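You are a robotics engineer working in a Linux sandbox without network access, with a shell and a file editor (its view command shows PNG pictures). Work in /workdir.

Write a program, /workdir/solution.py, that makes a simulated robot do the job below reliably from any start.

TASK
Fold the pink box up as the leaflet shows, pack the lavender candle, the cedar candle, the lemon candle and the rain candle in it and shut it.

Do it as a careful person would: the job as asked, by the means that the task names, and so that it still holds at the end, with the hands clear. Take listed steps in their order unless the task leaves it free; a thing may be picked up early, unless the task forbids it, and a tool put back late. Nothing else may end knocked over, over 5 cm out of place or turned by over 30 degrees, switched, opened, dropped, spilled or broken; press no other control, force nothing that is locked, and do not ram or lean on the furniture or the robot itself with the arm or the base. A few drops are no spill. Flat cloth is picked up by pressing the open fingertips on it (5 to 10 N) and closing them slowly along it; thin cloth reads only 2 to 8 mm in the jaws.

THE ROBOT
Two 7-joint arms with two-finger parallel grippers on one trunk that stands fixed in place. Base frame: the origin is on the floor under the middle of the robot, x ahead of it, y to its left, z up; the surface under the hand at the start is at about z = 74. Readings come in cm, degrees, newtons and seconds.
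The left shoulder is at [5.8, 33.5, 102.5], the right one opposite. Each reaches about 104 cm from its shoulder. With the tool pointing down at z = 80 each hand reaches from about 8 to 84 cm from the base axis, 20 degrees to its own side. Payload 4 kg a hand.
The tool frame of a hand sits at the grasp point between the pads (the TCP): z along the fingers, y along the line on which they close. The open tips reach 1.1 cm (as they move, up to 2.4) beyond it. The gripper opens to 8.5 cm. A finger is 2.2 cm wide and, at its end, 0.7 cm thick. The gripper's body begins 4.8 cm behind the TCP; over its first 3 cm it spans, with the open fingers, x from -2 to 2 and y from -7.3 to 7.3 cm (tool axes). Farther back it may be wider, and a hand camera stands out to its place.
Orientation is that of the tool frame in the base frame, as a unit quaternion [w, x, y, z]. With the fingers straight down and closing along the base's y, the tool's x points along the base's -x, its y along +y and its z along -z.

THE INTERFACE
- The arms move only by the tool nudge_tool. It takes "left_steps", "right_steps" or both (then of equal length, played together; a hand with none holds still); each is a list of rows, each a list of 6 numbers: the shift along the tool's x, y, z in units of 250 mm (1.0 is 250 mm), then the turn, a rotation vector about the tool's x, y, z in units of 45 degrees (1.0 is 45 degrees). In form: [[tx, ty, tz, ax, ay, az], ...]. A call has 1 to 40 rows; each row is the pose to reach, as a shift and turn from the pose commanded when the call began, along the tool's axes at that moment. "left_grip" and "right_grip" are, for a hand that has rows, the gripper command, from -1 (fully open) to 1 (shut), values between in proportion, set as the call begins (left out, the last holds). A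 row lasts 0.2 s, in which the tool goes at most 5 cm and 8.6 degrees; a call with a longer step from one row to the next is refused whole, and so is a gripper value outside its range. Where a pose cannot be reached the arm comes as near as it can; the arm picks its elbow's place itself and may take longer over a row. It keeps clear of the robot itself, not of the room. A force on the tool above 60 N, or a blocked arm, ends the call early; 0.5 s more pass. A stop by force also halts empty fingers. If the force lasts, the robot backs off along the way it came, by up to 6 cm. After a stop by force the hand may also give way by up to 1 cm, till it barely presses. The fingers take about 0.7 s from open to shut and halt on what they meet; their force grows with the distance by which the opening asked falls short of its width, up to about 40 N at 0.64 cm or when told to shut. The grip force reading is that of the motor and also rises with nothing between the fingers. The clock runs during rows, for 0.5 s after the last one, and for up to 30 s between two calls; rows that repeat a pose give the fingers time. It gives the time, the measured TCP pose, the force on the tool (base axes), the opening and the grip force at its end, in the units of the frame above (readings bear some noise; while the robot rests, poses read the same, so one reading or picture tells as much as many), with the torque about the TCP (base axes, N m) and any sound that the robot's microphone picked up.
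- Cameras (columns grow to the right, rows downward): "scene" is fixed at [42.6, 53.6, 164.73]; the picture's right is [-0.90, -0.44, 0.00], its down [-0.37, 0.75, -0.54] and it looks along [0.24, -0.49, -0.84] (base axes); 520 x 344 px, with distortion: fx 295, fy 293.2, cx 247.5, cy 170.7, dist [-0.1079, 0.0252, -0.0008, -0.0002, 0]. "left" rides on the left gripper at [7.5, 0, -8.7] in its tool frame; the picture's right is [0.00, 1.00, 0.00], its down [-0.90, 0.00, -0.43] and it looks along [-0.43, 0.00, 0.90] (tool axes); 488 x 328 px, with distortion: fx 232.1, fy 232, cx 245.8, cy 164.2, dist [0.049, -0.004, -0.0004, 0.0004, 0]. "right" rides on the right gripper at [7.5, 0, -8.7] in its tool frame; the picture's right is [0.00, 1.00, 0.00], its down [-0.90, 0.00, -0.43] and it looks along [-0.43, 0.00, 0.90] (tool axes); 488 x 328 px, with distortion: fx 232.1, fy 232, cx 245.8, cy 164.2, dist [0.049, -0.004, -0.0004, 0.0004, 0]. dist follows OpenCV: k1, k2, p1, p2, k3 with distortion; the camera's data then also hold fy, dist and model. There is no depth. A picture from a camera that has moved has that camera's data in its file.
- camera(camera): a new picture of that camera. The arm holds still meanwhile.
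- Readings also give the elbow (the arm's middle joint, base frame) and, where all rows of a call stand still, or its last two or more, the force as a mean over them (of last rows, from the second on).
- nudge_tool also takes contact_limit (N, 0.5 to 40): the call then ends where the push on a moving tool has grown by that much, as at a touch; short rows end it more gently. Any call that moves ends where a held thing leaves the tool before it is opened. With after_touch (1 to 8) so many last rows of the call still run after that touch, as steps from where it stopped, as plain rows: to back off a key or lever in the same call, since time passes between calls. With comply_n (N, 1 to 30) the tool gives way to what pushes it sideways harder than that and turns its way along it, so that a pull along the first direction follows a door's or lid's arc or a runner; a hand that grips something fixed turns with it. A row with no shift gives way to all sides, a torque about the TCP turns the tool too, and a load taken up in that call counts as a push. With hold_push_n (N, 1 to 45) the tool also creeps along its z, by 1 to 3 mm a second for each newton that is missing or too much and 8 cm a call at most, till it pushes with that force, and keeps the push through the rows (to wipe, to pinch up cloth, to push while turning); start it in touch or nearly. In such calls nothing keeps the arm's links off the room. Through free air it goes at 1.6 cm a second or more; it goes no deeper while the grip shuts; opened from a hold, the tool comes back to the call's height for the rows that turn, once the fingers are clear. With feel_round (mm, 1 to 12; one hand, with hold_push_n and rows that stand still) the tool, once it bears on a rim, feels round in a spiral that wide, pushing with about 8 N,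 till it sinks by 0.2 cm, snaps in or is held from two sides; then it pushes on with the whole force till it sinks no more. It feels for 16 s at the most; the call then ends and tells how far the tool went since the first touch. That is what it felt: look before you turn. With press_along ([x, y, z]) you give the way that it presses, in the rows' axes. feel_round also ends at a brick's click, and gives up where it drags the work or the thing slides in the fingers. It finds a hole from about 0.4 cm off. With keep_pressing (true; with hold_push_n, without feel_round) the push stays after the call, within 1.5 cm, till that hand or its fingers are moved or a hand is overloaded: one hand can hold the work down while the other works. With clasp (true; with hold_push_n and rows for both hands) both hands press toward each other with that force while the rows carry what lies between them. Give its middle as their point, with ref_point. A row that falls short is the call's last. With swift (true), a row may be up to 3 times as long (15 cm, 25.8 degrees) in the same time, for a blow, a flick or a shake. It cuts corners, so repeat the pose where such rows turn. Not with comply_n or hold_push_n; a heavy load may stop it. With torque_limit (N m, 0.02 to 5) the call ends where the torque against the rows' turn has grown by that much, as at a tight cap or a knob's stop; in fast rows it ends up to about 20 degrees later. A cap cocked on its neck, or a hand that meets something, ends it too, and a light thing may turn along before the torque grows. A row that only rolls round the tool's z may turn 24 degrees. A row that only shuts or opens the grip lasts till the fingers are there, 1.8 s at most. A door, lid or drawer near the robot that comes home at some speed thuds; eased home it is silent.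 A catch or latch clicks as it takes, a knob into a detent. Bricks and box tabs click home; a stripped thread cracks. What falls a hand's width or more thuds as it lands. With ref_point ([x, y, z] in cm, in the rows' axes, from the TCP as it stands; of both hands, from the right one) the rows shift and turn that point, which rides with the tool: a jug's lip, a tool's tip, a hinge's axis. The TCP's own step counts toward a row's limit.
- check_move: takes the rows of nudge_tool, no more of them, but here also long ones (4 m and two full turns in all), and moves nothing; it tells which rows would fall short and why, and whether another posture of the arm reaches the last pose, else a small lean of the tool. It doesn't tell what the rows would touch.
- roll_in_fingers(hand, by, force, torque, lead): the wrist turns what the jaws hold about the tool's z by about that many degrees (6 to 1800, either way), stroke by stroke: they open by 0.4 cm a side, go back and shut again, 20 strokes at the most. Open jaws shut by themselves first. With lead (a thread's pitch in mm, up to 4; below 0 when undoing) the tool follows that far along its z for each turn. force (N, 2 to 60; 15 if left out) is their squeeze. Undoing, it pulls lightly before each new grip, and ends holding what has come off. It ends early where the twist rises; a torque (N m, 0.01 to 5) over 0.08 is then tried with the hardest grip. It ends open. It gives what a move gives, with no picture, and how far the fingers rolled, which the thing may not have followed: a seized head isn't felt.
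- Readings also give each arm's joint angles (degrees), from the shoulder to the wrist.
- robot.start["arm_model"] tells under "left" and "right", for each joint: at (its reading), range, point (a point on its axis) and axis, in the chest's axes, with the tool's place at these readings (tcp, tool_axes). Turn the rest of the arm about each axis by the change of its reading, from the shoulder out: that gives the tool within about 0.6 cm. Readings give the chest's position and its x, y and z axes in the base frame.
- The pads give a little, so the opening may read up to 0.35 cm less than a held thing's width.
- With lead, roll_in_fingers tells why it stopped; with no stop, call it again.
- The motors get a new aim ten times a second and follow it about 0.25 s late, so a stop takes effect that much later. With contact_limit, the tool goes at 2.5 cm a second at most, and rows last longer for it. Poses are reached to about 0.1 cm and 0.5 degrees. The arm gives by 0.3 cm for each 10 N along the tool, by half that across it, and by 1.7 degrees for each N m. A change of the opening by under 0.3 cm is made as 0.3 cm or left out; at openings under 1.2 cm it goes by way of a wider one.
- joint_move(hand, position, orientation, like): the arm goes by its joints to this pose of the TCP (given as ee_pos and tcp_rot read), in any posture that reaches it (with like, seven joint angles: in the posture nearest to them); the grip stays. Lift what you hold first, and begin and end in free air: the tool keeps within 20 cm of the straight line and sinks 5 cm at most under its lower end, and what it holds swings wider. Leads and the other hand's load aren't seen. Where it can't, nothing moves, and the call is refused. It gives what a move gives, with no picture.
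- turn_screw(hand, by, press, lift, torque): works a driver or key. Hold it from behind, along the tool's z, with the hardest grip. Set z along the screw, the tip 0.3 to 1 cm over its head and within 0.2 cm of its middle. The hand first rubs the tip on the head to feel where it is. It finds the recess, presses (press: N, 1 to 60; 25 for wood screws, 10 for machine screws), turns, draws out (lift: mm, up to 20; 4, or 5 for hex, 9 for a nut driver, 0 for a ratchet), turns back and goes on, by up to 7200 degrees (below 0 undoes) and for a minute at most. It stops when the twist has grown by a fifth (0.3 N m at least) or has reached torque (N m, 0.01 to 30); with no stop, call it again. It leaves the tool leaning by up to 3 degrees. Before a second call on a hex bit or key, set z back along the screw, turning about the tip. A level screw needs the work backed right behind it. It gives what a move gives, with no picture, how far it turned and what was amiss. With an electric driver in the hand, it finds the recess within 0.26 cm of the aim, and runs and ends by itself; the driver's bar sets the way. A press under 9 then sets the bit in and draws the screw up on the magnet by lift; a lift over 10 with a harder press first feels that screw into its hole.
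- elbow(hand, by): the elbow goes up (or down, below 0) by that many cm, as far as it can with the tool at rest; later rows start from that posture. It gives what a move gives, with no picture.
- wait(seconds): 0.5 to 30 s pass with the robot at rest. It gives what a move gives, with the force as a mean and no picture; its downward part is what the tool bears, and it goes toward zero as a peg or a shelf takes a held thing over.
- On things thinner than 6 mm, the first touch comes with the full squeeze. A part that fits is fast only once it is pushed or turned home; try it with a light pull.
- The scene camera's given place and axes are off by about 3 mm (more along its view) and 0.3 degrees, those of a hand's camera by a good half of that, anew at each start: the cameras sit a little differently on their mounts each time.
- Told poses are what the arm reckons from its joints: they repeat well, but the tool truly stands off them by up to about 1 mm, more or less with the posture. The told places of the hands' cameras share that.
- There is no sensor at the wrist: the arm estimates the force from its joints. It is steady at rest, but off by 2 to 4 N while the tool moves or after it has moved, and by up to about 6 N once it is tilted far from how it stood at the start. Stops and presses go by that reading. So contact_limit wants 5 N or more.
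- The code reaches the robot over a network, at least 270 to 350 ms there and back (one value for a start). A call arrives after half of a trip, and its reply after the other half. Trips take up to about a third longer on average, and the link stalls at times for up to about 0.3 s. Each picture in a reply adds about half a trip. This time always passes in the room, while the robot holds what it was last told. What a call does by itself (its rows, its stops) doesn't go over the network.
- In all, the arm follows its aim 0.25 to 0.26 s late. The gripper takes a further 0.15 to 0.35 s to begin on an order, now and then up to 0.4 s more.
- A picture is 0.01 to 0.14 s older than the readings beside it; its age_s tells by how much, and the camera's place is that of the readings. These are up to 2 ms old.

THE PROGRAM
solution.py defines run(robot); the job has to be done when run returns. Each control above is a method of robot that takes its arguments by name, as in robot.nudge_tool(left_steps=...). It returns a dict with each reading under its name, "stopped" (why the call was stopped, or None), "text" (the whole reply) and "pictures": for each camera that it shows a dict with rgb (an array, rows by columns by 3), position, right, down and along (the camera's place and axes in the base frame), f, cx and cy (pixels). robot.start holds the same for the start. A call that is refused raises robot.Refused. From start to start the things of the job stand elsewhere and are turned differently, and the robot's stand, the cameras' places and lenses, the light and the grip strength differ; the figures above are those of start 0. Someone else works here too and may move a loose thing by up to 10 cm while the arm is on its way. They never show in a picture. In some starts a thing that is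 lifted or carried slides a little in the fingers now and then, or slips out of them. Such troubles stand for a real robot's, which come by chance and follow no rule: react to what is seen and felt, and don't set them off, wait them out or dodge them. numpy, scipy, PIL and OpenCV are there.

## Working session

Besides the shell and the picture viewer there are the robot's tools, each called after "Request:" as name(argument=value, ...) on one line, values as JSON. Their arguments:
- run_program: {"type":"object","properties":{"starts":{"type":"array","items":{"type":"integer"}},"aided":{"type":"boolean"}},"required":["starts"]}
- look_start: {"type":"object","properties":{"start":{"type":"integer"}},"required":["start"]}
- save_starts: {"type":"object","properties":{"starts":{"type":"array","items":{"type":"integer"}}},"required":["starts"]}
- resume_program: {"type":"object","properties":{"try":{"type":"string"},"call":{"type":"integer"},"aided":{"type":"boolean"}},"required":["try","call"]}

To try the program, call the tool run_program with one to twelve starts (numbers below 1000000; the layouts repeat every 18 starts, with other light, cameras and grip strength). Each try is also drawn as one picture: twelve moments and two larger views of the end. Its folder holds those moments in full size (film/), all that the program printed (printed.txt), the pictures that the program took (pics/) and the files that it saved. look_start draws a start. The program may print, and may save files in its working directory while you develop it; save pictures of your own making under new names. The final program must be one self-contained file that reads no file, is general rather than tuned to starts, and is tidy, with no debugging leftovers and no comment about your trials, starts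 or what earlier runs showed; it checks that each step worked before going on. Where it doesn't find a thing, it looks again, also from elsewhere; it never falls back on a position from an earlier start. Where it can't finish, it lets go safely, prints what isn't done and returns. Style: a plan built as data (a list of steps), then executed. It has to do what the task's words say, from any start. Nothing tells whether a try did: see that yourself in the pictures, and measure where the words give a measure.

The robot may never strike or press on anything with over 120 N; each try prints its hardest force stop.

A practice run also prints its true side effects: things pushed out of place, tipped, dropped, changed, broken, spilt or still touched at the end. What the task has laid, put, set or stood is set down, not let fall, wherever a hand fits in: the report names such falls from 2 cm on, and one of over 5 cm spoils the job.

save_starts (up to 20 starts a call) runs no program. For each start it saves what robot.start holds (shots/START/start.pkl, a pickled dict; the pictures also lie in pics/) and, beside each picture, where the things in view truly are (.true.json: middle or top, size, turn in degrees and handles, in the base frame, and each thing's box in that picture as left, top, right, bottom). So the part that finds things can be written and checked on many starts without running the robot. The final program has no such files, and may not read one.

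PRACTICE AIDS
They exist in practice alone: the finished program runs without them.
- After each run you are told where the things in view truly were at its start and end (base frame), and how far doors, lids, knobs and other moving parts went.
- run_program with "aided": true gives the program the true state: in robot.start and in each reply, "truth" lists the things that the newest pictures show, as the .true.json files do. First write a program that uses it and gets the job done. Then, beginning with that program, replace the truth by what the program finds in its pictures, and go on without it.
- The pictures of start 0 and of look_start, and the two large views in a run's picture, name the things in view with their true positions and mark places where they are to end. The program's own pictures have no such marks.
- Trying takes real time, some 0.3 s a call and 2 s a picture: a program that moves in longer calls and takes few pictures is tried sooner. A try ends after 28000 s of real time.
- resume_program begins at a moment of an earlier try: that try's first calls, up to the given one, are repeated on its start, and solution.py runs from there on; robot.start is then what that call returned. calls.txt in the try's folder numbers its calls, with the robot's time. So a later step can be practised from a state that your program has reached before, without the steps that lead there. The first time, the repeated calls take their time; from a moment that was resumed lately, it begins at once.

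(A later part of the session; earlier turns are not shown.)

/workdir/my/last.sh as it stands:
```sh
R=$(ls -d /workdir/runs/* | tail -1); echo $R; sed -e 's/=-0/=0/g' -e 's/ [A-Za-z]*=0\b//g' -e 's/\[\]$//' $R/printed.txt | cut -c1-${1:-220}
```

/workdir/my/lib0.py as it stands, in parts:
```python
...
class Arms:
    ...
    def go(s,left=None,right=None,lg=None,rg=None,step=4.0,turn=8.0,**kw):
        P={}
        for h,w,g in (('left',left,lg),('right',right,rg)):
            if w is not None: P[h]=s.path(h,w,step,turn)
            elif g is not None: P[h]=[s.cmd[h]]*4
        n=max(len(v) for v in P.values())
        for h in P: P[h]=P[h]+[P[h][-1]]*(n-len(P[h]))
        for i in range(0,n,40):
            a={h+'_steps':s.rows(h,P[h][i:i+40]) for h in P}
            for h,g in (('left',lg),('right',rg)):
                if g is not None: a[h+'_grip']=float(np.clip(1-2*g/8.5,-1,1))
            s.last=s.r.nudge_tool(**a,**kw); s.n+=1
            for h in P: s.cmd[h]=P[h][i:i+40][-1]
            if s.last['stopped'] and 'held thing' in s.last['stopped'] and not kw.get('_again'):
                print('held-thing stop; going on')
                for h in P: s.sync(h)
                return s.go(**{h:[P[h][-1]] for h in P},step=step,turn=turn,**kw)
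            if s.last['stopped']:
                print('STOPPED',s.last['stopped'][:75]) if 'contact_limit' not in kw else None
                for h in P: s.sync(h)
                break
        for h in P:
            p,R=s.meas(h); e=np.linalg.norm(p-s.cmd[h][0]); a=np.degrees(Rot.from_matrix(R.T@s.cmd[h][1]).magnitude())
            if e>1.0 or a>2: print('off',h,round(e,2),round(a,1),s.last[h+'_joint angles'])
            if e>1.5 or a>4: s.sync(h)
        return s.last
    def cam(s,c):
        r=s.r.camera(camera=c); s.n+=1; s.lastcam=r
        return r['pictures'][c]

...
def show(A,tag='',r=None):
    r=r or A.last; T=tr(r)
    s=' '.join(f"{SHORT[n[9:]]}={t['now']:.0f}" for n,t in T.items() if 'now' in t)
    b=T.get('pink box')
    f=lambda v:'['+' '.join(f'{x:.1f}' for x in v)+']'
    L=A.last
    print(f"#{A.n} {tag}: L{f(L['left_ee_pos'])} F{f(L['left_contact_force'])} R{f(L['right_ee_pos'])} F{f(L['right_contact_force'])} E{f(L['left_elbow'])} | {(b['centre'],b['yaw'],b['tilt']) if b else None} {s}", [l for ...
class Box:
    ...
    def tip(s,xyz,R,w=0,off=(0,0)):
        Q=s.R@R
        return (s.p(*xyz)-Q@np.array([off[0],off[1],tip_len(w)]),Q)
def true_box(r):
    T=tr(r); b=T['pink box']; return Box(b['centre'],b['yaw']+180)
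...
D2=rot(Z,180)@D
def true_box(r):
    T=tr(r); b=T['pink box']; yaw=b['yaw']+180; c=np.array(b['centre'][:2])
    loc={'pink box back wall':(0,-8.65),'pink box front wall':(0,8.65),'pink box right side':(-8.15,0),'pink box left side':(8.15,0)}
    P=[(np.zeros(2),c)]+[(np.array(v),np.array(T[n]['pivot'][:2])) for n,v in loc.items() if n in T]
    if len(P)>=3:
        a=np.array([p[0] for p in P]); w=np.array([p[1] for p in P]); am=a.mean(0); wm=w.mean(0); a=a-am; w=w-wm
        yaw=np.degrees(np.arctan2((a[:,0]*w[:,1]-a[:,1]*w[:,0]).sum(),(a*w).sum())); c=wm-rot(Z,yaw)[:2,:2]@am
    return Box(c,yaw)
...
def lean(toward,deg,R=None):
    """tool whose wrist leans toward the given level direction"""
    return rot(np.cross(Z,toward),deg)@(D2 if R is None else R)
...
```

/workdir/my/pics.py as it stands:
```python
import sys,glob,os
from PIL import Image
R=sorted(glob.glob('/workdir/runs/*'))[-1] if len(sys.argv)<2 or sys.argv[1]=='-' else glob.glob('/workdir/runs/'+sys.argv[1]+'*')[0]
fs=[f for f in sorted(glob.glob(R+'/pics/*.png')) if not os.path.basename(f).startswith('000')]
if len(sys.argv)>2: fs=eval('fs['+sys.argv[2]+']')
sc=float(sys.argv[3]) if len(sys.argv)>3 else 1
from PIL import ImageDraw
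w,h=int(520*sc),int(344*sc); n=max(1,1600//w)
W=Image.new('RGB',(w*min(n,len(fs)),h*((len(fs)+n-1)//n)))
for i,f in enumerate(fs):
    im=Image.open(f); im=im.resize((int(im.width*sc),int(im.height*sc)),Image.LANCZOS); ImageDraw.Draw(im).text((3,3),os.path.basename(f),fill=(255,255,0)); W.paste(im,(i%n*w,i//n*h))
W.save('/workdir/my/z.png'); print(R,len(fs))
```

Request:
resume_program(try="015_start0", call=113, aided=true)

```text
start 0: the program ran to its end; ended at 262 s after 12 calls; force stops 0; side effects: none; picture: runs/016_start0/film.png
truly, at the start (base frame, cm): pink box middle [66.9, 6.4, 74.1], turned -179.0 degrees; lavender candle middle [66.6, 41.9, 75.7], turned 0.0 degrees; pink box inside top [66.9, 6.3, 74.3], turned -179.0 degrees; cedar candle middle [58.1, 38.6, 75.7], turned -152.0 degrees; lemon candle middle [62.7, -34.8, 75.7], turned -153.0 degrees; rain candle middle [74.3, -32.1, 75.7], turned 71.0 degrees; pink box right lid wing middle [57.5, -15.9, 74.1], turned to 0.0 degrees (shut 90.0, open 0.0); pink box right front ear middle [56.1, 17.6, 74.1], turned to -0.0 degrees (shut 90.0, open 0.0); pink box right back ear middle [56.3, -4.8, 74.1], turned to 0.0 degrees (shut 90.0, open 0.0); pink box lid middle [67.2, -15.5, 74.1], turned to 0.0 degrees (shut 90.0, open 0.0); pink box lid flap middle [67.3, -25.7, 74.1], turned to 0.0 degrees (shut 90.0, open 0.0); pink box inner wall middle [66.7, 23.4, 74.1], turned to -0.0 degrees (shut 90.0, open 0.0); pink box back wall middle [67.0, -4.8, 74.1], turned to -0.0 degrees (shut 90.0, open 0.0); pink box wall top middle [66.8, 20.6, 74.1], turned to -0.0 degrees (shut 90.0, open 0.0); pink box front wall middle [66.8, 17.7, 74.1], turned to -0.0 degrees (shut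 90.0, open 0.0); pink box right side middle [56.2, 6.3, 74.1], turned to -0.0 degrees (shut 90.0, open 0.0)
truly, at the end (base frame, cm): pink box middle [54.9, 6.6, 74.2], turned -168.0 degrees; lavender candle middle [66.6, 41.9, 75.7], turned 0.0 degrees; pink box inside top [55.0, 6.4, 74.3], turned -168.0 degrees; cedar candle middle [58.1, 38.6, 75.7], turned -152.0 degrees; rain candle middle [74.3, -32.1, 75.7], turned 71.0 degrees; pink box back wall middle [57.2, -4.4, 74.2], turned to -0.0 degrees (shut 90.0, open 0.0); pink box right back ear middle [49.1, -6.1, 76.7], turned to -1.2 degrees (shut 90.0, open 0.0); pink box right side middle [46.9, 4.9, 76.7], turned to 88.2 degrees (shut 90.0, open 0.0); pink box left back ear middle [65.3, -2.7, 76.7], turned to -0.5 degrees (shut 90.0, open 0.0); pink box left side middle [63.0, 8.3, 76.7], turned to 88.2 degrees (shut 90.0, open 0.0); pink box wall top middle [53.2, 14.8, 79.4], turned to 69.8 degrees (shut 90.0, open 0.0); pink box right front ear middle [48.0, 13.6, 76.8], turned to 89.9 degrees (shut 90.0, open 0.0); pink box inner wall middle [53.3, 14.4, 77.0], turned to 108.2 degrees (shut 90.0, open 0.0); pink box front wall middle [53.1, 15.1, 76.7], turned to 89.8 degrees (shut 90.0, open 0.0); pink box left front ear middle [58.4, 15.8, 76.8], turned to 89.9 degrees (shut 90.0, open 0.0); pink box lid middle [59.4, -14.9, 74.2], turned to 0.0 degrees (shut 90.0, open 0.0)
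truly, parts that move: pink box right lid wing turns from 90 (shut) to 0 (open) degrees: 0 at the start, 0 to 0 on the way, -0 at the end; pink box right front ear turns from 90 (shut) to 0 (open) degrees: -0 at the start, -0 to 99.6 on the way, 89.9 at the end; pink box right back ear turns from 90 (shut) to 0 (open) degrees: 0 at the start, -1.2 to 0 on the way, -1.2 at the end; pink box lid turns from 90 (shut) to 0 (open) degrees: 0 at the start, -0.1 to 0 on the way, 0 at the end; pink box lid flap turns from 90 (shut) to 0 (open) degrees: 0 at the start, 0 to 0 on the way, 0 at the end; pink box inner wall turns from 90 (shut) to 0 (open) degrees: -0 at the start, -0 to 108.2 on the way, 108.2 at the end; pink box back wall turns from 90 (shut) to 0 (open) degrees: -0 at the start, -1.9 to -0 on the way, -0 at the end; pink box wall top turns from 90 (shut) to 0 (open) degrees: -0 at the start, -0 to 97.7 on the way, 69.8 at the end
#1 low: L[53.4 13.4 77.9] F[-2.7 -3.9 18.5] R[55.1 0.7 76.5] F[-1.0 -1.3 18.0] E[33.9 20.8 131.5] | ([54.9, 6.1, 74.1], -168.0, 0) IW=61 WT=97 FW=90 nFE=90 fFE=90 BW=0 nS=90 nBE=-1 fS=90 fBE=-0 []
off right 1.05 0.6 [-13.4, 84.3, -89.5, 81.5, 66.6, 65.3, -52.8]
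#2 holder off: L[53.4 13.4 77.9] F[-3.2 -3.7 19.0] R[55.0 0.7 81.4] F[-0.8 -1.5 0.2] E[33.9 20.8 131.5] | ([54.9, 6.1, 74.1], -168.0, 0) IW=61 WT=97 FW=90 nFE=90 fFE=90 BW=0 nS=90 nBE=-1 fS=90 fBE=-0 []
#3 w 1.9 2.2 12.4: L[53.5 14.0 77.8] F[-2.1 -0.6 14.8] R[55.0 0.7 81.4] F[-0.8 -1.4 0.5] E[34.1 22.6 132.0] | ([54.9, 6.4, 74.1], -169.0, 0) IW=72 FW=89 WT=90 fFE=90 nFE=90 BW=0 nS=89 nBE=-1 fS=89 fBE=-0 []
#4 w 1.5 1.96 23.4: L[53.4 14.2 77.7] F[1.1 -4.0 12.6] R[55.0 0.7 81.4] F[-0.8 -1.7 0.7] E[34.3 24.7 132.5] | ([54.9, 6.4, 74.1], -169.0, 0) IW=81 FW=89 WT=84 fFE=90 nFE=90 BW=0 nS=89 nBE=-1 fS=89 fBE=-0 []
#5 w 1.2 1.4 8.8: L[53.3 14.6 77.7] F[0.6 -0.7 12.8] R[55.0 0.7 81.4] F[-0.8 -1.5 0.6] E[34.6 27.0 132.8] | ([54.9, 6.4, 74.2], -169.0, 0) IW=102 FW=89 WT=72 fFE=90 nFE=90 BW=-0 nS=89 nBE=-1 fS=89 fBE=-0 []
#6 w 0.9 1.4 22.1: L[53.3 14.8 77.7] F[0.1 -3.5 13.4] R[55.0 0.7 81.4] F[-0.9 -1.6 0.6] E[34.8 28.9 132.9] | ([54.9, 6.5, 74.6], -169.0, 3) IW=102 FW=89 WT=71 fFE=90 nFE=90 BW=-2 nBE=-1 nS=89 fBE=-0 fS=89 []
#7 w 0.9 1.08 7.8: L[53.3 14.6 77.5] F[-1.3 1.1 12.0] R[55.0 0.7 81.4] F[-1.1 -1.5 0.4] E[34.1 22.8 132.1] | ([54.9, 6.6, 74.2], -168.0, 0) IW=108 FW=90 WT=70 fFE=90 nFE=90 BW=-0 nBE=-1 nS=88 fS=88 fBE=-0 []
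#8 open: L[53.3 14.6 77.5] F[-0.1 0.8 0.0] R[55.0 0.7 81.4] F[-1.2 -1.2 0.6] E[34.1 22.8 132.1] | ([54.9, 6.6, 74.2], -168.0, 0) IW=108 FW=90 WT=70 fFE=90 nFE=90 BW=-0 nBE=-1 nS=88 fS=88 fBE=-0 []
#9 up: L[53.2 14.7 86.3] F[-0.4 0.5 -0.2] R[55.0 0.7 81.4] F[-1.2 -1.1 0.6] E[30.0 24.6 136.0] | ([54.9, 6.6, 74.2], -168.0, 0) WT=70 BW=-0 IW=108 FW=90 nBE=-1 nS=88 nFE=90 fFE=90 fBE=-0 fS=88 []
#9 elbow: L[53.1 14.7 86.2] F[-0.4 0.4 -0.3] R[55.0 0.7 81.4] F[-1.2 -1.2 0.7] E[30.1 24.6 135.9] | ([54.9, 6.6, 74.2], -168.0, 0) WT=70 BW=-0 IW=108 FW=90 nBE=-1 nS=88 nFE=90 fFE=90 fBE=-0 fS=88 ['left hand out of reach, approached as far as the arm can: row 1']
[20.5, 37.3, -0.6, 89.4, 0.1, 53.6, -32.4]
#10 look: L[48.7 6.4 88.2] F[1.1 0.2 0.0] R[55.0 0.7 81.4] F[-1.2 -1.4 0.8] E[28.4 14.9 133.2] | ([54.9, 6.6, 74.2], -168.0, 0) BW=-0 nBE=-1 nS=88 fBE=-0 fS=88 WT=70 nFE=90 IW=108 FW=90 fFE=90 []
```

```bash
cd /workdir; sh my/last.sh 330 | sed -e 's/ [nf]BE=-1//g'; python3 my/pics.py - -1: 2
```

```text
/workdir/runs/016_start0
#1 low: L[53.4 13.4 77.9] F[-2.7 -3.9 18.5] R[55.1 0.7 76.5] F[-1.0 -1.3 18.0] E[33.9 20.8 131.5] | ([54.9, 6.1, 74.1], -168.0, 0) IW=61 WT=97 FW=90 nFE=90 fFE=90 nS=90 fS=90 
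off right 1.05 0.6 [-13.4, 84.3, -89.5, 81.5, 66.6, 65.3, -52.8]
#2 holder off: L[53.4 13.4 77.9] F[-3.2 -3.7 19.0] R[55.0 0.7 81.4] F[-0.8 -1.5 0.2] E[33.9 20.8 131.5] | ([54.9, 6.1, 74.1], -168.0, 0) IW=61 WT=97 FW=90 nFE=90 fFE=90 nS=90 fS=90 
#3 w 1.9 2.2 12.4: L[53.5 14.0 77.8] F[-2.1 -0.6 14.8] R[55.0 0.7 81.4] F[-0.8 -1.4 0.5] E[34.1 22.6 132.0] | ([54.9, 6.4, 74.1], -169.0, 0) IW=72 FW=89 WT=90 fFE=90 nFE=90 nS=89 fS=89 
#4 w 1.5 1.96 23.4: L[53.4 14.2 77.7] F[1.1 -4.0 12.6] R[55.0 0.7 81.4] F[-0.8 -1.7 0.7] E[34.3 24.7 132.5] | ([54.9, 6.4, 74.1], -169.0, 0) IW=81 FW=89 WT=84 fFE=90 nFE=90 nS=89 fS=89 
#5 w 1.2 1.4 8.8: L[53.3 14.6 77.7] F[0.6 -0.7 12.8] R[55.0 0.7 81.4] F[-0.8 -1.5 0.6] E[34.6 27.0 132.8] | ([54.9, 6.4, 74.2], -169.0, 0) IW=102 FW=89 WT=72 fFE=90 nFE=90 nS=89 fS=89 
#6 w 0.9 1.4 22.1: L[53.3 14.8 77.7] F[0.1 -3.5 13.4] R[55.0 0.7 81.4] F[-0.9 -1.6 0.6] E[34.8 28.9 132.9] | ([54.9, 6.5, 74.6], -169.0, 3) IW=102 FW=89 WT=71 fFE=90 nFE=90 BW=-2 nS=89 fS=89 
#7 w 0.9 1.08 7.8: L[53.3 14.6 77.5] F[-1.3 1.1 12.0] R[55.0 0.7 81.4] F[-1.1 -1.5 0.4] E[34.1 22.8 132.1] | ([54.9, 6.6, 74.2], -168.0, 0) IW=108 FW=90 WT=70 fFE=90 nFE=90 nS=88 fS=88 
#8 open: L[53.3 14.6 77.5] F[-0.1 0.8 0.0] R[55.0 0.7 81.4] F[-1.2 -1.2 0.6] E[34.1 22.8 132.1] | ([54.9, 6.6, 74.2], -168.0, 0) IW=108 FW=90 WT=70 fFE=90 nFE=90 nS=88 fS=88 
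#9 up: L[53.2 14.7 86.3] F[-0.4 0.5 -0.2] R[55.0 0.7 81.4] F[-1.2 -1.1 0.6] E[30.0 24.6 136.0] | ([54.9, 6.6, 74.2], -168.0, 0) WT=70 IW=108 FW=90 nS=88 nFE=90 fFE=90 fS=88 
#9 elbow: L[53.1 14.7 86.2] F[-0.4 0.4 -0.3] R[55.0 0.7 81.4] F[-1.2 -1.2 0.7] E[30.1 24.6 135.9] | ([54.9, 6.6, 74.2], -168.0, 0) WT=70 IW=108 FW=90 nS=88 nFE=90 fFE=90 fS=88 ['left hand out of reach, approached as far as the arm can: row 1']
[20.5, 37.3, -0.6, 89.4, 0.1, 53.6, -32.4]
#10 look: L[48.7 6.4 88.2] F[1.1 0.2 0.0] R[55.0 0.7 81.4] F[-1.2 -1.4 0.8] E[28.4 14.9 133.2] | ([54.9, 6.6, 74.2], -168.0, 0) nS=88 fS=88 WT=70 nFE=90 IW=108 FW=90 fFE=90 
/workdir/runs/016_start0 1
```

View /workdir/my/z.png

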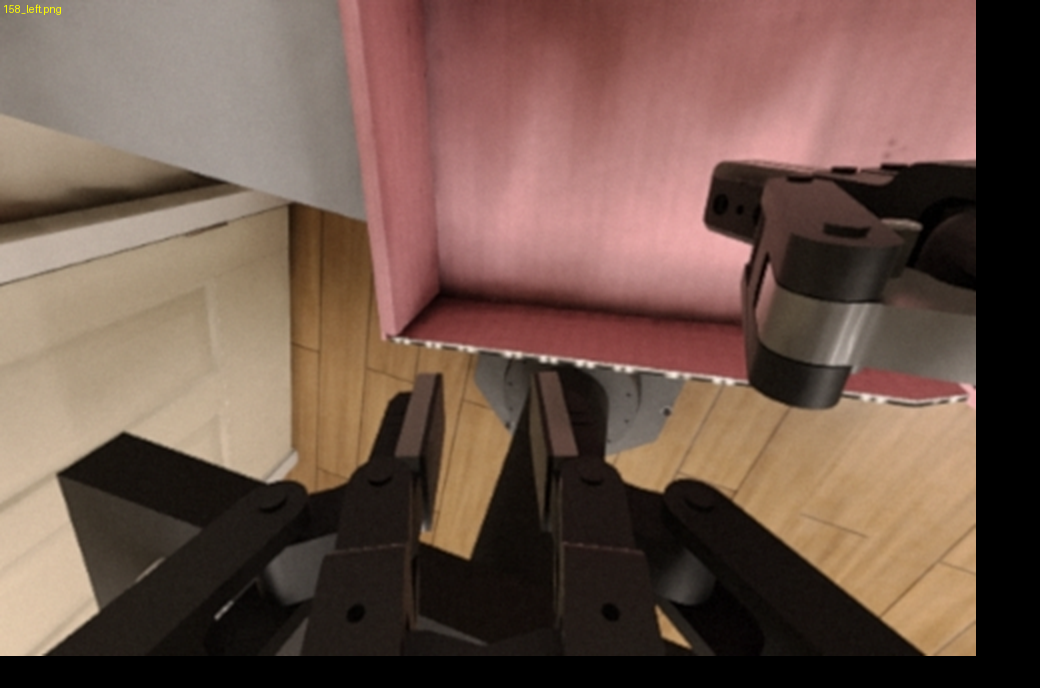

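```bash
cd /workdir; python3 - <<'EOF'
s=open('my/lib0.py').read()
s=s.replace("s.last=s.r.nudge_tool(**a,**kw); s.n+=1\n","s.last=s.r.nudge_tool(**a,**kw); s.n+=1\n            ex=[l for l in s.last['text'].split('\\n') if not l.startswith(('t:','left_','right_','chest','left joints','right joints','hardest','stops so far'))]\n            if ex and 'contact_limit' not in kw: print('   >>',s.n,[e[:110] for e in ex])\n")
i=s.index(', [l for l in L[\'text\']'); j=s.index('\n',i)
s=s[:i]+')'+s[j:]
open('my/lib0.py','w').write(s)
EOF
cat > my/e8.py <<'EOF'
def run(robot):
    A=Arms(robot)
    B=true_box(A.last)
    A.go(left=[B.tip((0,8.3,10),D2),B.tip((0,8.3,6.0),D2)],lg=0); show(A,'above')
    for z in (5.3,5.0,4.6,4.2,3.8,3.4):
        A.go(left=[B.tip((0,8.3,z),D2)],step=0.2); show(A,f'press {z}')
    A.go(left=[B.tip((0,8.3,10),D2)]); show(A,'up')
    A.go(left=[B.tip((-6,2,12),lean(-Y,15))]); show(A,'look'); A.cam('left')
EOF
cat my/lib0.py my/e8.py > solution.py; tail -1 runs/016_start0/calls.txt
```

```text
125 261.6 s camera
```

Request:
resume_program(try="016_start0", call=125, aided=true)

```text
start 0: the program ran to its end; ended at 276 s after 10 calls; force stops 1, the hardest at 61 N; side effects: none; picture: runs/017_start0/film.png
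truly, at the start (base frame, cm): pink box middle [66.9, 6.4, 74.1], turned -179.0 degrees; lavender candle middle [66.6, 41.9, 75.7], turned 0.0 degrees; pink box inside top [66.9, 6.3, 74.3], turned -179.0 degrees; cedar candle middle [58.1, 38.6, 75.7], turned -152.0 degrees; lemon candle middle [62.7, -34.8, 75.7], turned -153.0 degrees; rain candle middle [74.3, -32.1, 75.7], turned 71.0 degrees; pink box right lid wing middle [57.5, -15.9, 74.1], turned to 0.0 degrees (shut 90.0, open 0.0); pink box right front ear middle [56.1, 17.6, 74.1], turned to -0.0 degrees (shut 90.0, open 0.0); pink box right back ear middle [56.3, -4.8, 74.1], turned to 0.0 degrees (shut 90.0, open 0.0); pink box lid middle [67.2, -15.5, 74.1], turned to 0.0 degrees (shut 90.0, open 0.0); pink box lid flap middle [67.3, -25.7, 74.1], turned to 0.0 degrees (shut 90.0, open 0.0); pink box inner wall middle [66.7, 23.4, 74.1], turned to -0.0 degrees (shut 90.0, open 0.0); pink box back wall middle [67.0, -4.8, 74.1], turned to -0.0 degrees (shut 90.0, open 0.0); pink box wall top middle [66.8, 20.6, 74.1], turned to -0.0 degrees (shut 90.0, open 0.0); pink box front wall middle [66.8, 17.7, 74.1], turned to -0.0 degrees (shut 90.0, open 0.0); pink box right side middle [56.2, 6.3, 74.1], turned to -0.0 degrees (shut 90.0, open 0.0)
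truly, at the end (base frame, cm): pink box middle [55.0, 6.6, 74.1], turned -168.0 degrees; lavender candle middle [66.6, 41.9, 75.7], turned 0.0 degrees; pink box inside top [55.0, 6.4, 74.3], turned -168.0 degrees; cedar candle middle [58.1, 38.6, 75.7], turned -152.0 degrees; rain candle middle [74.3, -32.1, 75.7], turned 71.0 degrees; pink box back wall middle [57.3, -4.4, 74.1], turned to 0.0 degrees (shut 90.0, open 0.0); pink box right back ear middle [49.1, -6.1, 76.7], turned to -1.2 degrees (shut 90.0, open 0.0); pink box right side middle [46.9, 4.9, 76.7], turned to 88.3 degrees (shut 90.0, open 0.0); pink box left back ear middle [65.3, -2.7, 76.7], turned to -0.5 degrees (shut 90.0, open 0.0); pink box left side middle [63.0, 8.2, 76.7], turned to 88.3 degrees (shut 90.0, open 0.0); pink box wall top middle [53.3, 14.7, 79.4], turned to 70.2 degrees (shut 90.0, open 0.0); pink box inner wall middle [53.3, 14.3, 77.0], turned to 107.3 degrees (shut 90.0, open 0.0); pink box front wall middle [53.2, 15.0, 76.7], turned to 89.7 degrees (shut 90.0, open 0.0); pink box left front ear middle [58.4, 15.8, 76.8], turned to 89.8 degrees (shut 90.0, open 0.0); pink box lid middle [59.4, -14.9, 74.2], turned to 0.0 degrees (shut 90.0, open 0.0); pink box right lid wing middle [50.0, -17.2, 74.2], turned to -0.0 degrees (shut 90.0, open 0.0)
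truly, parts that move: pink box right lid wing turns from 90 (shut) to 0 (open) degrees: 0 at the start, 0 to 0 on the way, -0 at the end; pink box right front ear turns from 90 (shut) to 0 (open) degrees: -0 at the start, -0 to -0 on the way, -0 at the end; pink box right back ear turns from 90 (shut) to 0 (open) degrees: 0 at the start, -1.2 to 0 on the way, -1.2 at the end; pink box lid turns from 90 (shut) to 0 (open) degrees: 0 at the start, -0.8 to 0 on the way, 0 at the end; pink box lid flap turns from 90 (shut) to 0 (open) degrees: 0 at the start, 0 to 0 on the way, 0 at the end; pink box inner wall turns from 90 (shut) to 0 (open) degrees: -0 at the start, -0 to 108.2 on the way, 107.3 at the end; pink box back wall turns from 90 (shut) to 0 (open) degrees: -0 at the start, -1.9 to -0 on the way, 0 at the end; pink box wall top turns from 90 (shut) to 0 (open) degrees: -0 at the start, -0 to 97.1 on the way, 70.2 at the end
#1 above: L[53.3 14.7 82.5] F[-0.4 1.1 0.9] R[55.0 0.8 81.4] F[-0.8 -0.9 1.2] E[31.6 23.6 134.5] | ([54.9, 6.6, 74.2], -168.0, 0) WT=70 IW=108 FW=90 fFE=90 BW=-0 nBE=-1 nS=88 fBE=-0 fS=88 LID=0
#2 press 5.3: L[53.3 14.7 82.0] F[-1.1 1.7 7.2] R[55.0 0.7 81.4] F[-0.7 -0.8 1.1] E[31.9 23.5 134.3] | ([54.9, 6.6, 74.1], -168.0, 0) WT=70 IW=108 FW=90 fFE=90 BW=-0 nBE=-1 nS=88 fBE=-0 fS=88 LID=0
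#3 press 5.0: L[53.3 14.7 82.0] F[-2.3 2.3 11.2] R[55.0 0.7 81.4] F[-0.6 -0.7 1.1] E[31.9 23.5 134.2] | ([54.9, 6.6, 74.1], -168.0, 0) WT=70 IW=108 FW=90 fFE=90 BW=-0 nBE=-1 nS=88 fBE=-0 fS=88 LID=0
#4 press 4.6: L[53.3 14.7 82.0] F[-4.6 3.4 18.8] R[54.9 0.7 81.4] F[-0.7 -0.7 1.1] E[31.9 23.5 134.2] | ([54.9, 6.6, 74.1], -168.0, 0) WT=70 IW=108 FW=90 fFE=90 BW=-0 nBE=-1 nS=88 fBE=-0 fS=88 LID=0
off left 1.32 0.4 [21.2, 41.0, 0.1, 91.8, 0.2, 47.0, -33.2]
#5 press 4.2: L[53.3 14.7 81.9] F[-6.8 4.4 25.9] R[54.9 0.7 81.4] F[-0.7 -0.8 1.1] E[31.9 23.5 134.2] | ([54.9, 6.6, 74.1], -168.0, 0) WT=70 IW=108 FW=90 fFE=90 BW=-0 nBE=-1 nS=88 fBE=-0 fS=88 LID=0
off left 1.72 0.4 [21.1, 41.0, 0.0, 91.9, 0.2, 46.8, -33.1]
#6 press 3.8: L[53.3 14.6 81.9] F[-8.4 4.3 32.8] R[54.9 0.7 81.4] F[-0.7 -0.7 1.1] E[31.9 23.6 134.2] | ([54.9, 6.6, 74.1], -168.0, 0) WT=70 IW=108 FW=90 fFE=90 BW=-0 nBE=-1 nS=88 fBE=-0 fS=88 LID=0
   >> 7 ['stopped in row 9 (left hand): the force on the tool passed its limit at 61 N (the readings are from after the ']
STOPPED stopped in row 9 (left hand): the force on the tool passed its limit at 61 
#7 press 3.4: L[53.4 14.7 82.0] F[-2.4 2.2 5.0] R[55.0 0.7 81.4] F[-0.6 -0.8 0.8] E[31.9 23.8 134.3] | ([55.0, 6.6, 74.1], -168.0, 0) WT=70 IW=107 FW=90 fFE=90 BW=-0 nBE=-1 nS=88 fBE=-0 fS=88 LID=0
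#8 up: L[53.1 14.7 86.3] F[0.3 1.6 -1.7] R[55.0 0.7 81.4] F[-0.6 -0.8 1.0] E[29.9 24.3 136.0] | ([55.0, 6.6, 74.1], -168.0, 0) WT=70 BW=0 IW=107 FW=90 nBE=-1 nS=88 fFE=90 fBE=-0 fS=88 LID=0
#9 look: L[48.8 6.6 88.2] F[1.1 0.8 0.1] R[55.0 0.7 81.4] F[-0.8 -0.4 1.2] E[28.2 15.0 133.3] | ([55.0, 6.6, 74.1], -168.0, 0) BW=0 nBE=-1 nS=88 fBE=-0 fS=88 WT=70 IW=107 FW=90 fFE=90 LID=0
```

```bash
cd /workdir; sh my/last.sh 330 | sed -e 's/ [nf]BE=-1//g'; python3 my/pics.py - -1: 2
```

```text
/workdir/runs/017_start0
#1 above: L[53.3 14.7 82.5] F[-0.4 1.1 0.9] R[55.0 0.8 81.4] F[-0.8 -0.9 1.2] E[31.6 23.6 134.5] | ([54.9, 6.6, 74.2], -168.0, 0) WT=70 IW=108 FW=90 fFE=90 nS=88 fS=88
#2 press 5.3: L[53.3 14.7 82.0] F[-1.1 1.7 7.2] R[55.0 0.7 81.4] F[-0.7 -0.8 1.1] E[31.9 23.5 134.3] | ([54.9, 6.6, 74.1], -168.0, 0) WT=70 IW=108 FW=90 fFE=90 nS=88 fS=88
#3 press 5.0: L[53.3 14.7 82.0] F[-2.3 2.3 11.2] R[55.0 0.7 81.4] F[-0.6 -0.7 1.1] E[31.9 23.5 134.2] | ([54.9, 6.6, 74.1], -168.0, 0) WT=70 IW=108 FW=90 fFE=90 nS=88 fS=88
#4 press 4.6: L[53.3 14.7 82.0] F[-4.6 3.4 18.8] R[54.9 0.7 81.4] F[-0.7 -0.7 1.1] E[31.9 23.5 134.2] | ([54.9, 6.6, 74.1], -168.0, 0) WT=70 IW=108 FW=90 fFE=90 nS=88 fS=88
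off left 1.32 0.4 [21.2, 41.0, 0.1, 91.8, 0.2, 47.0, -33.2]
#5 press 4.2: L[53.3 14.7 81.9] F[-6.8 4.4 25.9] R[54.9 0.7 81.4] F[-0.7 -0.8 1.1] E[31.9 23.5 134.2] | ([54.9, 6.6, 74.1], -168.0, 0) WT=70 IW=108 FW=90 fFE=90 nS=88 fS=88
off left 1.72 0.4 [21.1, 41.0, 0.0, 91.9, 0.2, 46.8, -33.1]
#6 press 3.8: L[53.3 14.6 81.9] F[-8.4 4.3 32.8] R[54.9 0.7 81.4] F[-0.7 -0.7 1.1] E[31.9 23.6 134.2] | ([54.9, 6.6, 74.1], -168.0, 0) WT=70 IW=108 FW=90 fFE=90 nS=88 fS=88
   >> 7 ['stopped in row 9 (left hand): the force on the tool passed its limit at 61 N (the readings are from after the ']
STOPPED stopped in row 9 (left hand): the force on the tool passed its limit at 61 
#7 press 3.4: L[53.4 14.7 82.0] F[-2.4 2.2 5.0] R[55.0 0.7 81.4] F[-0.6 -0.8 0.8] E[31.9 23.8 134.3] | ([55.0, 6.6, 74.1], -168.0, 0) WT=70 IW=107 FW=90 fFE=90 nS=88 fS=88
#8 up: L[53.1 14.7 86.3] F[0.3 1.6 -1.7] R[55.0 0.7 81.4] F[-0.6 -0.8 1.0] E[29.9 24.3 136.0] | ([55.0, 6.6, 74.1], -168.0, 0) WT=70 IW=107 FW=90 nS=88 fFE=90 fS=88
#9 look: L[48.8 6.6 88.2] F[1.1 0.8 0.1] R[55.0 0.7 81.4] F[-0.8 -0.4 1.2] E[28.2 15.0 133.3] | ([55.0, 6.6, 74.1], -168.0, 0) nS=88 fS=88 WT=70 IW=107 FW=90 fFE=90
/workdir/runs/017_start0 1
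```

```bash
cd /workdir; cat > my/e8.py <<'EOF'
def run(robot):
    A=Arms(robot)
    B=true_box(A.last)
    A.go(left=[B.tip((0,8.3,10),D2,2.5),B.tip((0,8.3,1.8),D2,2.5)],lg=2.5); show(A,'above')
    for w in (1.2,0.8,0.5):
        A.go(lg=w); A.go(lg=w); show(A,f'w {w} {A.last["left_width"]} {A.last["left_gripper_force"]}')
    A.go(lg=2.5); show(A,'open')
    A.go(left=[B.tip((0,8.3,10),D2)]); show(A,'up')
    A.go(left=[B.tip((-6,2,12),lean(-Y,15))]); show(A,'look'); A.cam('left')
EOF
cat my/lib0.py my/e8.py > solution.py; tail -1 runs/017_start0/calls.txt
```

```text
135 275.8 s camera
```

Request:
resume_program(try="017_start0", call=135, aided=true)

```text
start 0: the program ran to its end; ended at 294 s after 11 calls; force stops 1, the hardest at 61 N; side effects: none; picture: runs/018_start0/film.png
truly, at the start (base frame, cm): pink box middle [66.9, 6.4, 74.1], turned -179.0 degrees; lavender candle middle [66.6, 41.9, 75.7], turned 0.0 degrees; pink box inside top [66.9, 6.3, 74.3], turned -179.0 degrees; cedar candle middle [58.1, 38.6, 75.7], turned -152.0 degrees; lemon candle middle [62.7, -34.8, 75.7], turned -153.0 degrees; rain candle middle [74.3, -32.1, 75.7], turned 71.0 degrees; pink box right lid wing middle [57.5, -15.9, 74.1], turned to 0.0 degrees (shut 90.0, open 0.0); pink box right front ear middle [56.1, 17.6, 74.1], turned to -0.0 degrees (shut 90.0, open 0.0); pink box right back ear middle [56.3, -4.8, 74.1], turned to 0.0 degrees (shut 90.0, open 0.0); pink box lid middle [67.2, -15.5, 74.1], turned to 0.0 degrees (shut 90.0, open 0.0); pink box lid flap middle [67.3, -25.7, 74.1], turned to 0.0 degrees (shut 90.0, open 0.0); pink box inner wall middle [66.7, 23.4, 74.1], turned to -0.0 degrees (shut 90.0, open 0.0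); pink box back wall middle [67.0, -4.8, 74.1], turned to -0.0 degrees (shut 90.0, open 0.0); pink box wall top middle [66.8, 20.6, 74.1], turned to -0.0 degrees (shut 90.0, open 0.0); pink box front wall middle [66.8, 17.7, 74.1], turned to -0.0 degrees (shut 90.0, open 0.0); pink box right side middle [56.2, 6.3, 74.1], turned to -0.0 degrees (shut 90.0, open 0.0)
truly, at the end (base frame, cm): pink box middle [54.9, 6.6, 74.2], turned -168.0 degrees; lavender candle middle [66.6, 41.9, 75.7], turned 0.0 degrees; pink box inside top [55.0, 6.4, 74.3], turned -168.0 degrees; cedar candle middle [58.1, 38.6, 75.7], turned -152.0 degrees; rain candle middle [74.3, -32.1, 75.7], turned 71.0 degrees; pink box back wall middle [57.2, -4.4, 74.2], turned to -0.0 degrees (shut 90.0, open 0.0); pink box right back ear middle [49.1, -6.0, 76.7], turned to -1.2 degrees (shut 90.0, open 0.0); pink box right side middle [46.9, 5.0, 76.7], turned to 88.5 degrees (shut 90.0, open 0.0); pink box left back ear middle [65.3, -2.7, 76.7], turned to -0.5 degrees (shut 90.0, open 0.0); pink box left side middle [63.0, 8.3, 76.7], turned to 88.5 degrees (shut 90.0, open 0.0); pink box wall top middle [53.3, 14.8, 79.4], turned to 73.6 degrees (shut 90.0, open 0.0); pink box right front ear middle [48.1, 13.7, 76.8], turned to 89.6 degrees (shut 90.0, open 0.0); pink box inner wall middle [53.3, 14.4, 76.9], turned to 105.3 degrees (shut 90.0, open 0.0); pink box front wall middle [53.2, 15.1, 76.7], turned to 89.7 degrees (shut 90.0, open 0.0); pink box left front ear middle [58.4, 15.8, 76.8], turned to 89.6 degrees (shut 90.0, open 0.0); pink box lid middle [59.4, -14.9, 74.1], turned to 0.0 degrees (shut 90.0, open 0.0)
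truly, parts that move: pink box right lid wing turns from 90 (shut) to 0 (open) degrees: 0 at the start, 0 to 0 on the way, 0 at the end; pink box right front ear turns from 90 (shut) to 0 (open) degrees: -0 at the start, -0 to 90.2 on the way, 89.6 at the end; pink box right back ear turns from 90 (shut) to 0 (open) degrees: 0 at the start, -1.2 to 0 on the way, -1.2 at the end; pink box lid turns from 90 (shut) to 0 (open) degrees: 0 at the start, 0 to 0 on the way, 0 at the end; pink box lid flap turns from 90 (shut) to 0 (open) degrees: 0 at the start, 0 to 0 on the way, 0 at the end; pink box inner wall turns from 90 (shut) to 0 (open) degrees: -0 at the start, -0 to 108.2 on the way, 105.3 at the end; pink box back wall turns from 90 (shut) to 0 (open) degrees: -0 at the start, -0 to -0 on the way, -0 at the end; pink box wall top turns from 90 (shut) to 0 (open) degrees: -0 at the start, -0 to 73.6 on the way, 73.6 at the end
#1 above: L[53.3 14.7 78.1] F[0.1 1.7 1.5] R[55.0 0.7 81.4] F[-1.0 -0.9 1.4] E[33.8 22.9 132.4] | ([55.0, 6.6, 74.1], -168.0, 0) IW=107 WT=70 FW=90 fFE=90 nFE=90 BW=0 nBE=-1 nS=88 fS=88 fBE=-0 LID=0
#3 w 1.2 1.2 0.1: L[53.3 14.7 78.2] F[0.1 1.5 1.4] R[55.0 0.7 81.4] F[-1.0 -1.0 1.4] E[33.8 22.9 132.4] | ([54.9, 6.6, 74.2], -168.0, 0) IW=108 WT=70 FW=90 fFE=90 nFE=90 BW=-0 nBE=-1 nS=88 fS=88 fBE=-0 LID=0
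#5 w 0.8 0.92 15.6: L[53.3 14.7 78.2] F[0.1 1.7 1.4] R[55.0 0.7 81.4] F[-1.1 -0.9 1.3] E[33.8 22.9 132.4] | ([54.9, 6.6, 74.2], -168.0, 0) IW=107 WT=73 FW=90 fFE=90 nFE=90 BW=0 nBE=-1 nS=88 fS=88 fBE=-0 LID=0
#7 w 0.5 0.92 22.8: L[53.3 14.7 78.2] F[0.0 1.7 1.2] R[55.0 0.7 81.4] F[-1.1 -1.0 1.3] E[33.8 22.9 132.4] | ([54.9, 6.6, 74.2], -168.0, 0) IW=107 WT=73 FW=90 fFE=90 nFE=90 BW=0 nBE=-1 nS=88 fS=88 fBE=-0 LID=-0
#8 open: L[53.3 14.7 78.2] F[0.2 1.6 0.9] R[55.0 0.7 81.4] F[-1.0 -1.0 1.3] E[33.8 22.9 132.4] | ([54.9, 6.6, 74.2], -168.0, 0) WT=74 IW=105 FW=90 nFE=90 fFE=90 BW=-0 nBE=-1 nS=88 fS=88 fBE=-0 LID=0
#9 up: L[53.2 14.7 86.4] F[1.3 1.0 -0.7] R[55.0 0.7 81.4] F[-1.4 -1.2 0.9] E[29.9 24.4 136.0] | ([54.9, 6.6, 74.2], -168.0, 0) WT=74 BW=-0 IW=105 FW=90 nBE=-1 nS=88 nFE=90 fFE=90 fBE=-0 fS=88 LID=0
#10 look: L[48.9 6.8 88.3] F[1.1 0.6 0.5] R[55.0 0.7 81.4] F[-1.5 -1.2 1.1] E[28.0 14.9 133.5] | ([54.9, 6.6, 74.2], -168.0, 0) BW=-0 nBE=-1 nS=88 fBE=-0 fS=88 WT=74 nFE=90 IW=105 FW=90 fFE=90 LID=0
```

```bash
cd /workdir; cat > my/e8.py <<'EOF'
def run(robot):
    A=Arms(robot)
    B=true_box(A.last)
    A.go(left=[B.tip((0,8.2,10),D2),B.tip((0,8.2,6.0),D2)],lg=0); show(A,'above')
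    for z in (5.3,4.9,4.5,4.1):
        A.go(left=[B.tip((0,8.2,z),D2)],step=0.2); show(A,f'press {z}')
    A.go(left=[B.tip((0,8.2,10),D2)]); show(A,'up')
    A.go(left=[B.tip((-6,2,12),lean(-Y,15))]); show(A,'look'); A.cam('left')
EOF
cat my/lib0.py my/e8.py > solution.py; tail -1 runs/018_start0/calls.txt
```

```text
146 293.2 s camera
```

Request:
resume_program(try="018_start0", call=146, aided=true)

```text
start 0: the program ran to its end; ended at 304 s after 8 calls; force stops 0; side effects: none; picture: runs/019_start0/film.png
truly, at the start (base frame, cm): pink box middle [66.9, 6.4, 74.1], turned -179.0 degrees; lavender candle middle [66.6, 41.9, 75.7], turned 0.0 degrees; pink box inside top [66.9, 6.3, 74.3], turned -179.0 degrees; cedar candle middle [58.1, 38.6, 75.7], turned -152.0 degrees; lemon candle middle [62.7, -34.8, 75.7], turned -153.0 degrees; rain candle middle [74.3, -32.1, 75.7], turned 71.0 degrees; pink box right lid wing middle [57.5, -15.9, 74.1], turned to 0.0 degrees (shut 90.0, open 0.0); pink box right front ear middle [56.1, 17.6, 74.1], turned to -0.0 degrees (shut 90.0, open 0.0); pink box right back ear middle [56.3, -4.8, 74.1], turned to 0.0 degrees (shut 90.0, open 0.0); pink box lid middle [67.2, -15.5, 74.1], turned to 0.0 degrees (shut 90.0, open 0.0); pink box lid flap middle [67.3, -25.7, 74.1], turned to 0.0 degrees (shut 90.0, open 0.0); pink box inner wall middle [66.7, 23.4, 74.1], turned to -0.0 degrees (shut 90.0, open 0.0); pink box back wall middle [67.0, -4.8, 74.1], turned to -0.0 degrees (shut 90.0, open 0.0); pink box wall top middle [66.8, 20.6, 74.1], turned to -0.0 degrees (shut 90.0, open 0.0); pink box front wall middle [66.8, 17.7, 74.1], turned to -0.0 degrees (shut 90.0, open 0.0);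 pink box right side middle [56.2, 6.3, 74.1], turned to -0.0 degrees (shut 90.0, open 0.0)
truly, at the end (base frame, cm): pink box middle [54.9, 6.7, 74.2], turned -168.0 degrees; lavender candle middle [66.6, 41.9, 75.7], turned 0.0 degrees; pink box inside top [54.9, 6.5, 74.3], turned -168.0 degrees; cedar candle middle [58.1, 38.6, 75.7], turned -152.0 degrees; rain candle middle [74.3, -32.1, 75.7], turned 71.0 degrees; pink box back wall middle [57.2, -4.3, 74.2], turned to -0.1 degrees (shut 90.0, open 0.0); pink box right back ear middle [49.1, -5.9, 76.7], turned to -1.2 degrees (shut 90.0, open 0.0); pink box right side middle [46.9, 5.0, 76.7], turned to 89.2 degrees (shut 90.0, open 0.0); pink box left back ear middle [65.2, -2.6, 76.7], turned to -0.5 degrees (shut 90.0, open 0.0); pink box left side middle [62.9, 8.3, 76.7], turned to 89.2 degrees (shut 90.0, open 0.0); pink box wall top middle [53.2, 14.8, 79.3], turned to 88.9 degrees (shut 90.0, open 0.0); pink box inner wall middle [53.3, 14.5, 76.7], turned to 90.3 degrees (shut 90.0, open 0.0); pink box front wall middle [53.1, 15.2, 76.7], turned to 89.4 degrees (shut 90.0, open 0.0); pink box left front ear middle [58.4, 15.9, 76.7], turned to 89.6 degrees (shut 90.0, open 0.0); pink box lid middle [59.3, -14.8, 74.1], turned to 0.0 degrees (shut 90.0, open 0.0); pink box right lid wing middle [49.9, -17.1, 74.1], turned to -0.0 degrees (shut 90.0, open 0.0)
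truly, parts that move: pink box right lid wing turns from 90 (shut) to 0 (open) degrees: 0 at the start, 0 to 0 on the way, -0 at the end; pink box right front ear turns from 90 (shut) to 0 (open) degrees: -0 at the start, -0 to 90.8 on the way, 89.6 at the end; pink box right back ear turns from 90 (shut) to 0 (open) degrees: 0 at the start, -1.2 to 0 on the way, -1.2 at the end; pink box lid turns from 90 (shut) to 0 (open) degrees: 0 at the start, 0 to 0 on the way, 0 at the end; pink box lid flap turns from 90 (shut) to 0 (open) degrees: 0 at the start, 0 to 0 on the way, 0 at the end; pink box inner wall turns from 90 (shut) to 0 (open) degrees: -0 at the start, -0 to 107.5 on the way, 90.3 at the end; pink box back wall turns from 90 (shut) to 0 (open) degrees: -0 at the start, -0.1 to -0 on the way, -0.1 at the end; pink box wall top turns from 90 (shut) to 0 (open) degrees: -0 at the start, -0 to 88.9 on the way, 88.9 at the end
#1 above: L[53.2 14.6 82.3] F[1.3 0.8 0.6] R[55.0 0.7 81.4] F[-1.2 -0.5 1.1] E[31.8 23.6 134.4] | ([54.9, 6.6, 74.2], -168.0, 0) WT=74 IW=105 FW=90 nFE=90 fFE=90 BW=-0 nBE=-1 nS=88 fBE=-0 fS=88 LID=0
   >> 2 ['heard: click, click']
#2 press 5.3: L[53.3 14.6 81.9] F[-0.4 0.9 6.0] R[55.0 0.7 81.4] F[-1.0 -0.7 1.1] E[32.0 23.5 134.2] | ([54.9, 6.6, 74.1], -168.0, 0) WT=80 IW=99 FW=90 nFE=90 fFE=90 BW=0 nBE=-1 nS=89 fBE=-0 fS=89 LID=-0
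#3 press 4.9: L[53.3 14.5 81.8] F[-2.7 0.9 14.2] R[55.0 0.7 81.4] F[-1.0 -0.6 1.0] E[32.0 23.5 134.2] | ([54.9, 6.6, 74.1], -168.0, 0) WT=80 IW=99 FW=90 nFE=91 fFE=91 BW=-0 nBE=-1 nS=89 fBE=-0 fS=89 LID=-0
#4 press 4.5: L[53.3 14.5 81.8] F[-4.3 2.0 19.5] R[55.0 0.7 81.4] F[-1.2 -0.6 1.1] E[32.0 23.5 134.2] | ([54.9, 6.6, 74.1], -168.0, 0) WT=82 IW=97 FW=90 nFE=91 fFE=91 BW=-0 nBE=-1 nS=89 fBE=-0 fS=89 LID=-0
off left 1.29 0.4 [21.2, 41.2, 0.2, 91.8, -0.5, 46.8, -31.9]
#5 press 4.1: L[53.3 14.5 81.8] F[-6.7 3.0 26.9] R[54.9 0.7 81.4] F[-1.1 -0.6 1.1] E[32.1 23.5 134.1] | ([54.9, 6.6, 74.1], -168.0, 0) WT=88 IW=92 FW=90 nFE=91 fFE=91 BW=-0 nBE=-1 nS=89 fBE=-0 fS=89 LID=-0
#6 up: L[53.2 14.6 86.3] F[0.7 1.1 -0.1] R[55.0 0.7 81.4] F[-0.9 -0.6 1.0] E[29.9 24.3 136.0] | ([54.9, 6.7, 74.2], -168.0, 0) WT=89 BW=-0 IW=90 FW=89 nBE=-1 nS=89 nFE=90 fFE=90 fBE=-0 fS=89 LID=0
#7 look: L[48.8 6.8 88.3] F[1.1 1.5 0.2] R[55.0 0.7 81.4] F[-1.1 -0.1 0.3] E[28.0 15.0 133.5] | ([54.9, 6.7, 74.2], -168.0, 0) BW=-0 nBE=-1 nS=89 fBE=-0 fS=89 WT=89 nFE=90 IW=90 FW=89 fFE=90 LID=0
```

```bash
cd /workdir; ls my/*.png pics 2>/dev/null | head -30; ls runs/00[2-5]*/pics | head -80
```

```text
my/l003.png
my/l006.png
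my/l008.png
my/l011.png
my/l013.png
my/sc0.png
my/sc1.png
my/sc2.png
my/z.png
my/z2.png

pics:
runs/002_start0/pics:
000_left.json
000_left.png
000_right.json
000_right.png
000_scene.json
000_scene.png
003_right.json
003_right.png
006_right.json
006_right.png
008_right.json
008_right.png
011_right.json
011_right.png
013_right.json
013_right.png
016_right.json
016_right.png
018_right.json
018_right.png
020_right.json
020_right.png
023_right.json
023_right.png
024_scene.json
024_scene.png

runs/003_start0/pics:
000_left.json
000_left.png
000_right.json
000_right.png
000_scene.json
000_scene.png
005_scene.json
005_scene.png
006_right.json
006_right.png
007_left.json
007_left.png
025_scene.json
025_scene.png
026_right.json
026_right.png
041_scene.json
041_scene.png
042_right.json
042_right.png

runs/004_start0/pics:
000_left.json
000_left.png
000_right.json
000_right.png
000_scene.json
000_scene.png
020_scene.json
020_scene.png
021_right.json
021_right.png
036_scene.json
036_scene.png
037_right.json
037_right.png

runs/005_start0/pics:
000_left.json
000_left.png
000_right.json
000_right.png
000_scene.json
000_scene.png
019_right.json
019_right.png
035_right.json
035_right.png
051_right.json
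051_right.png
```

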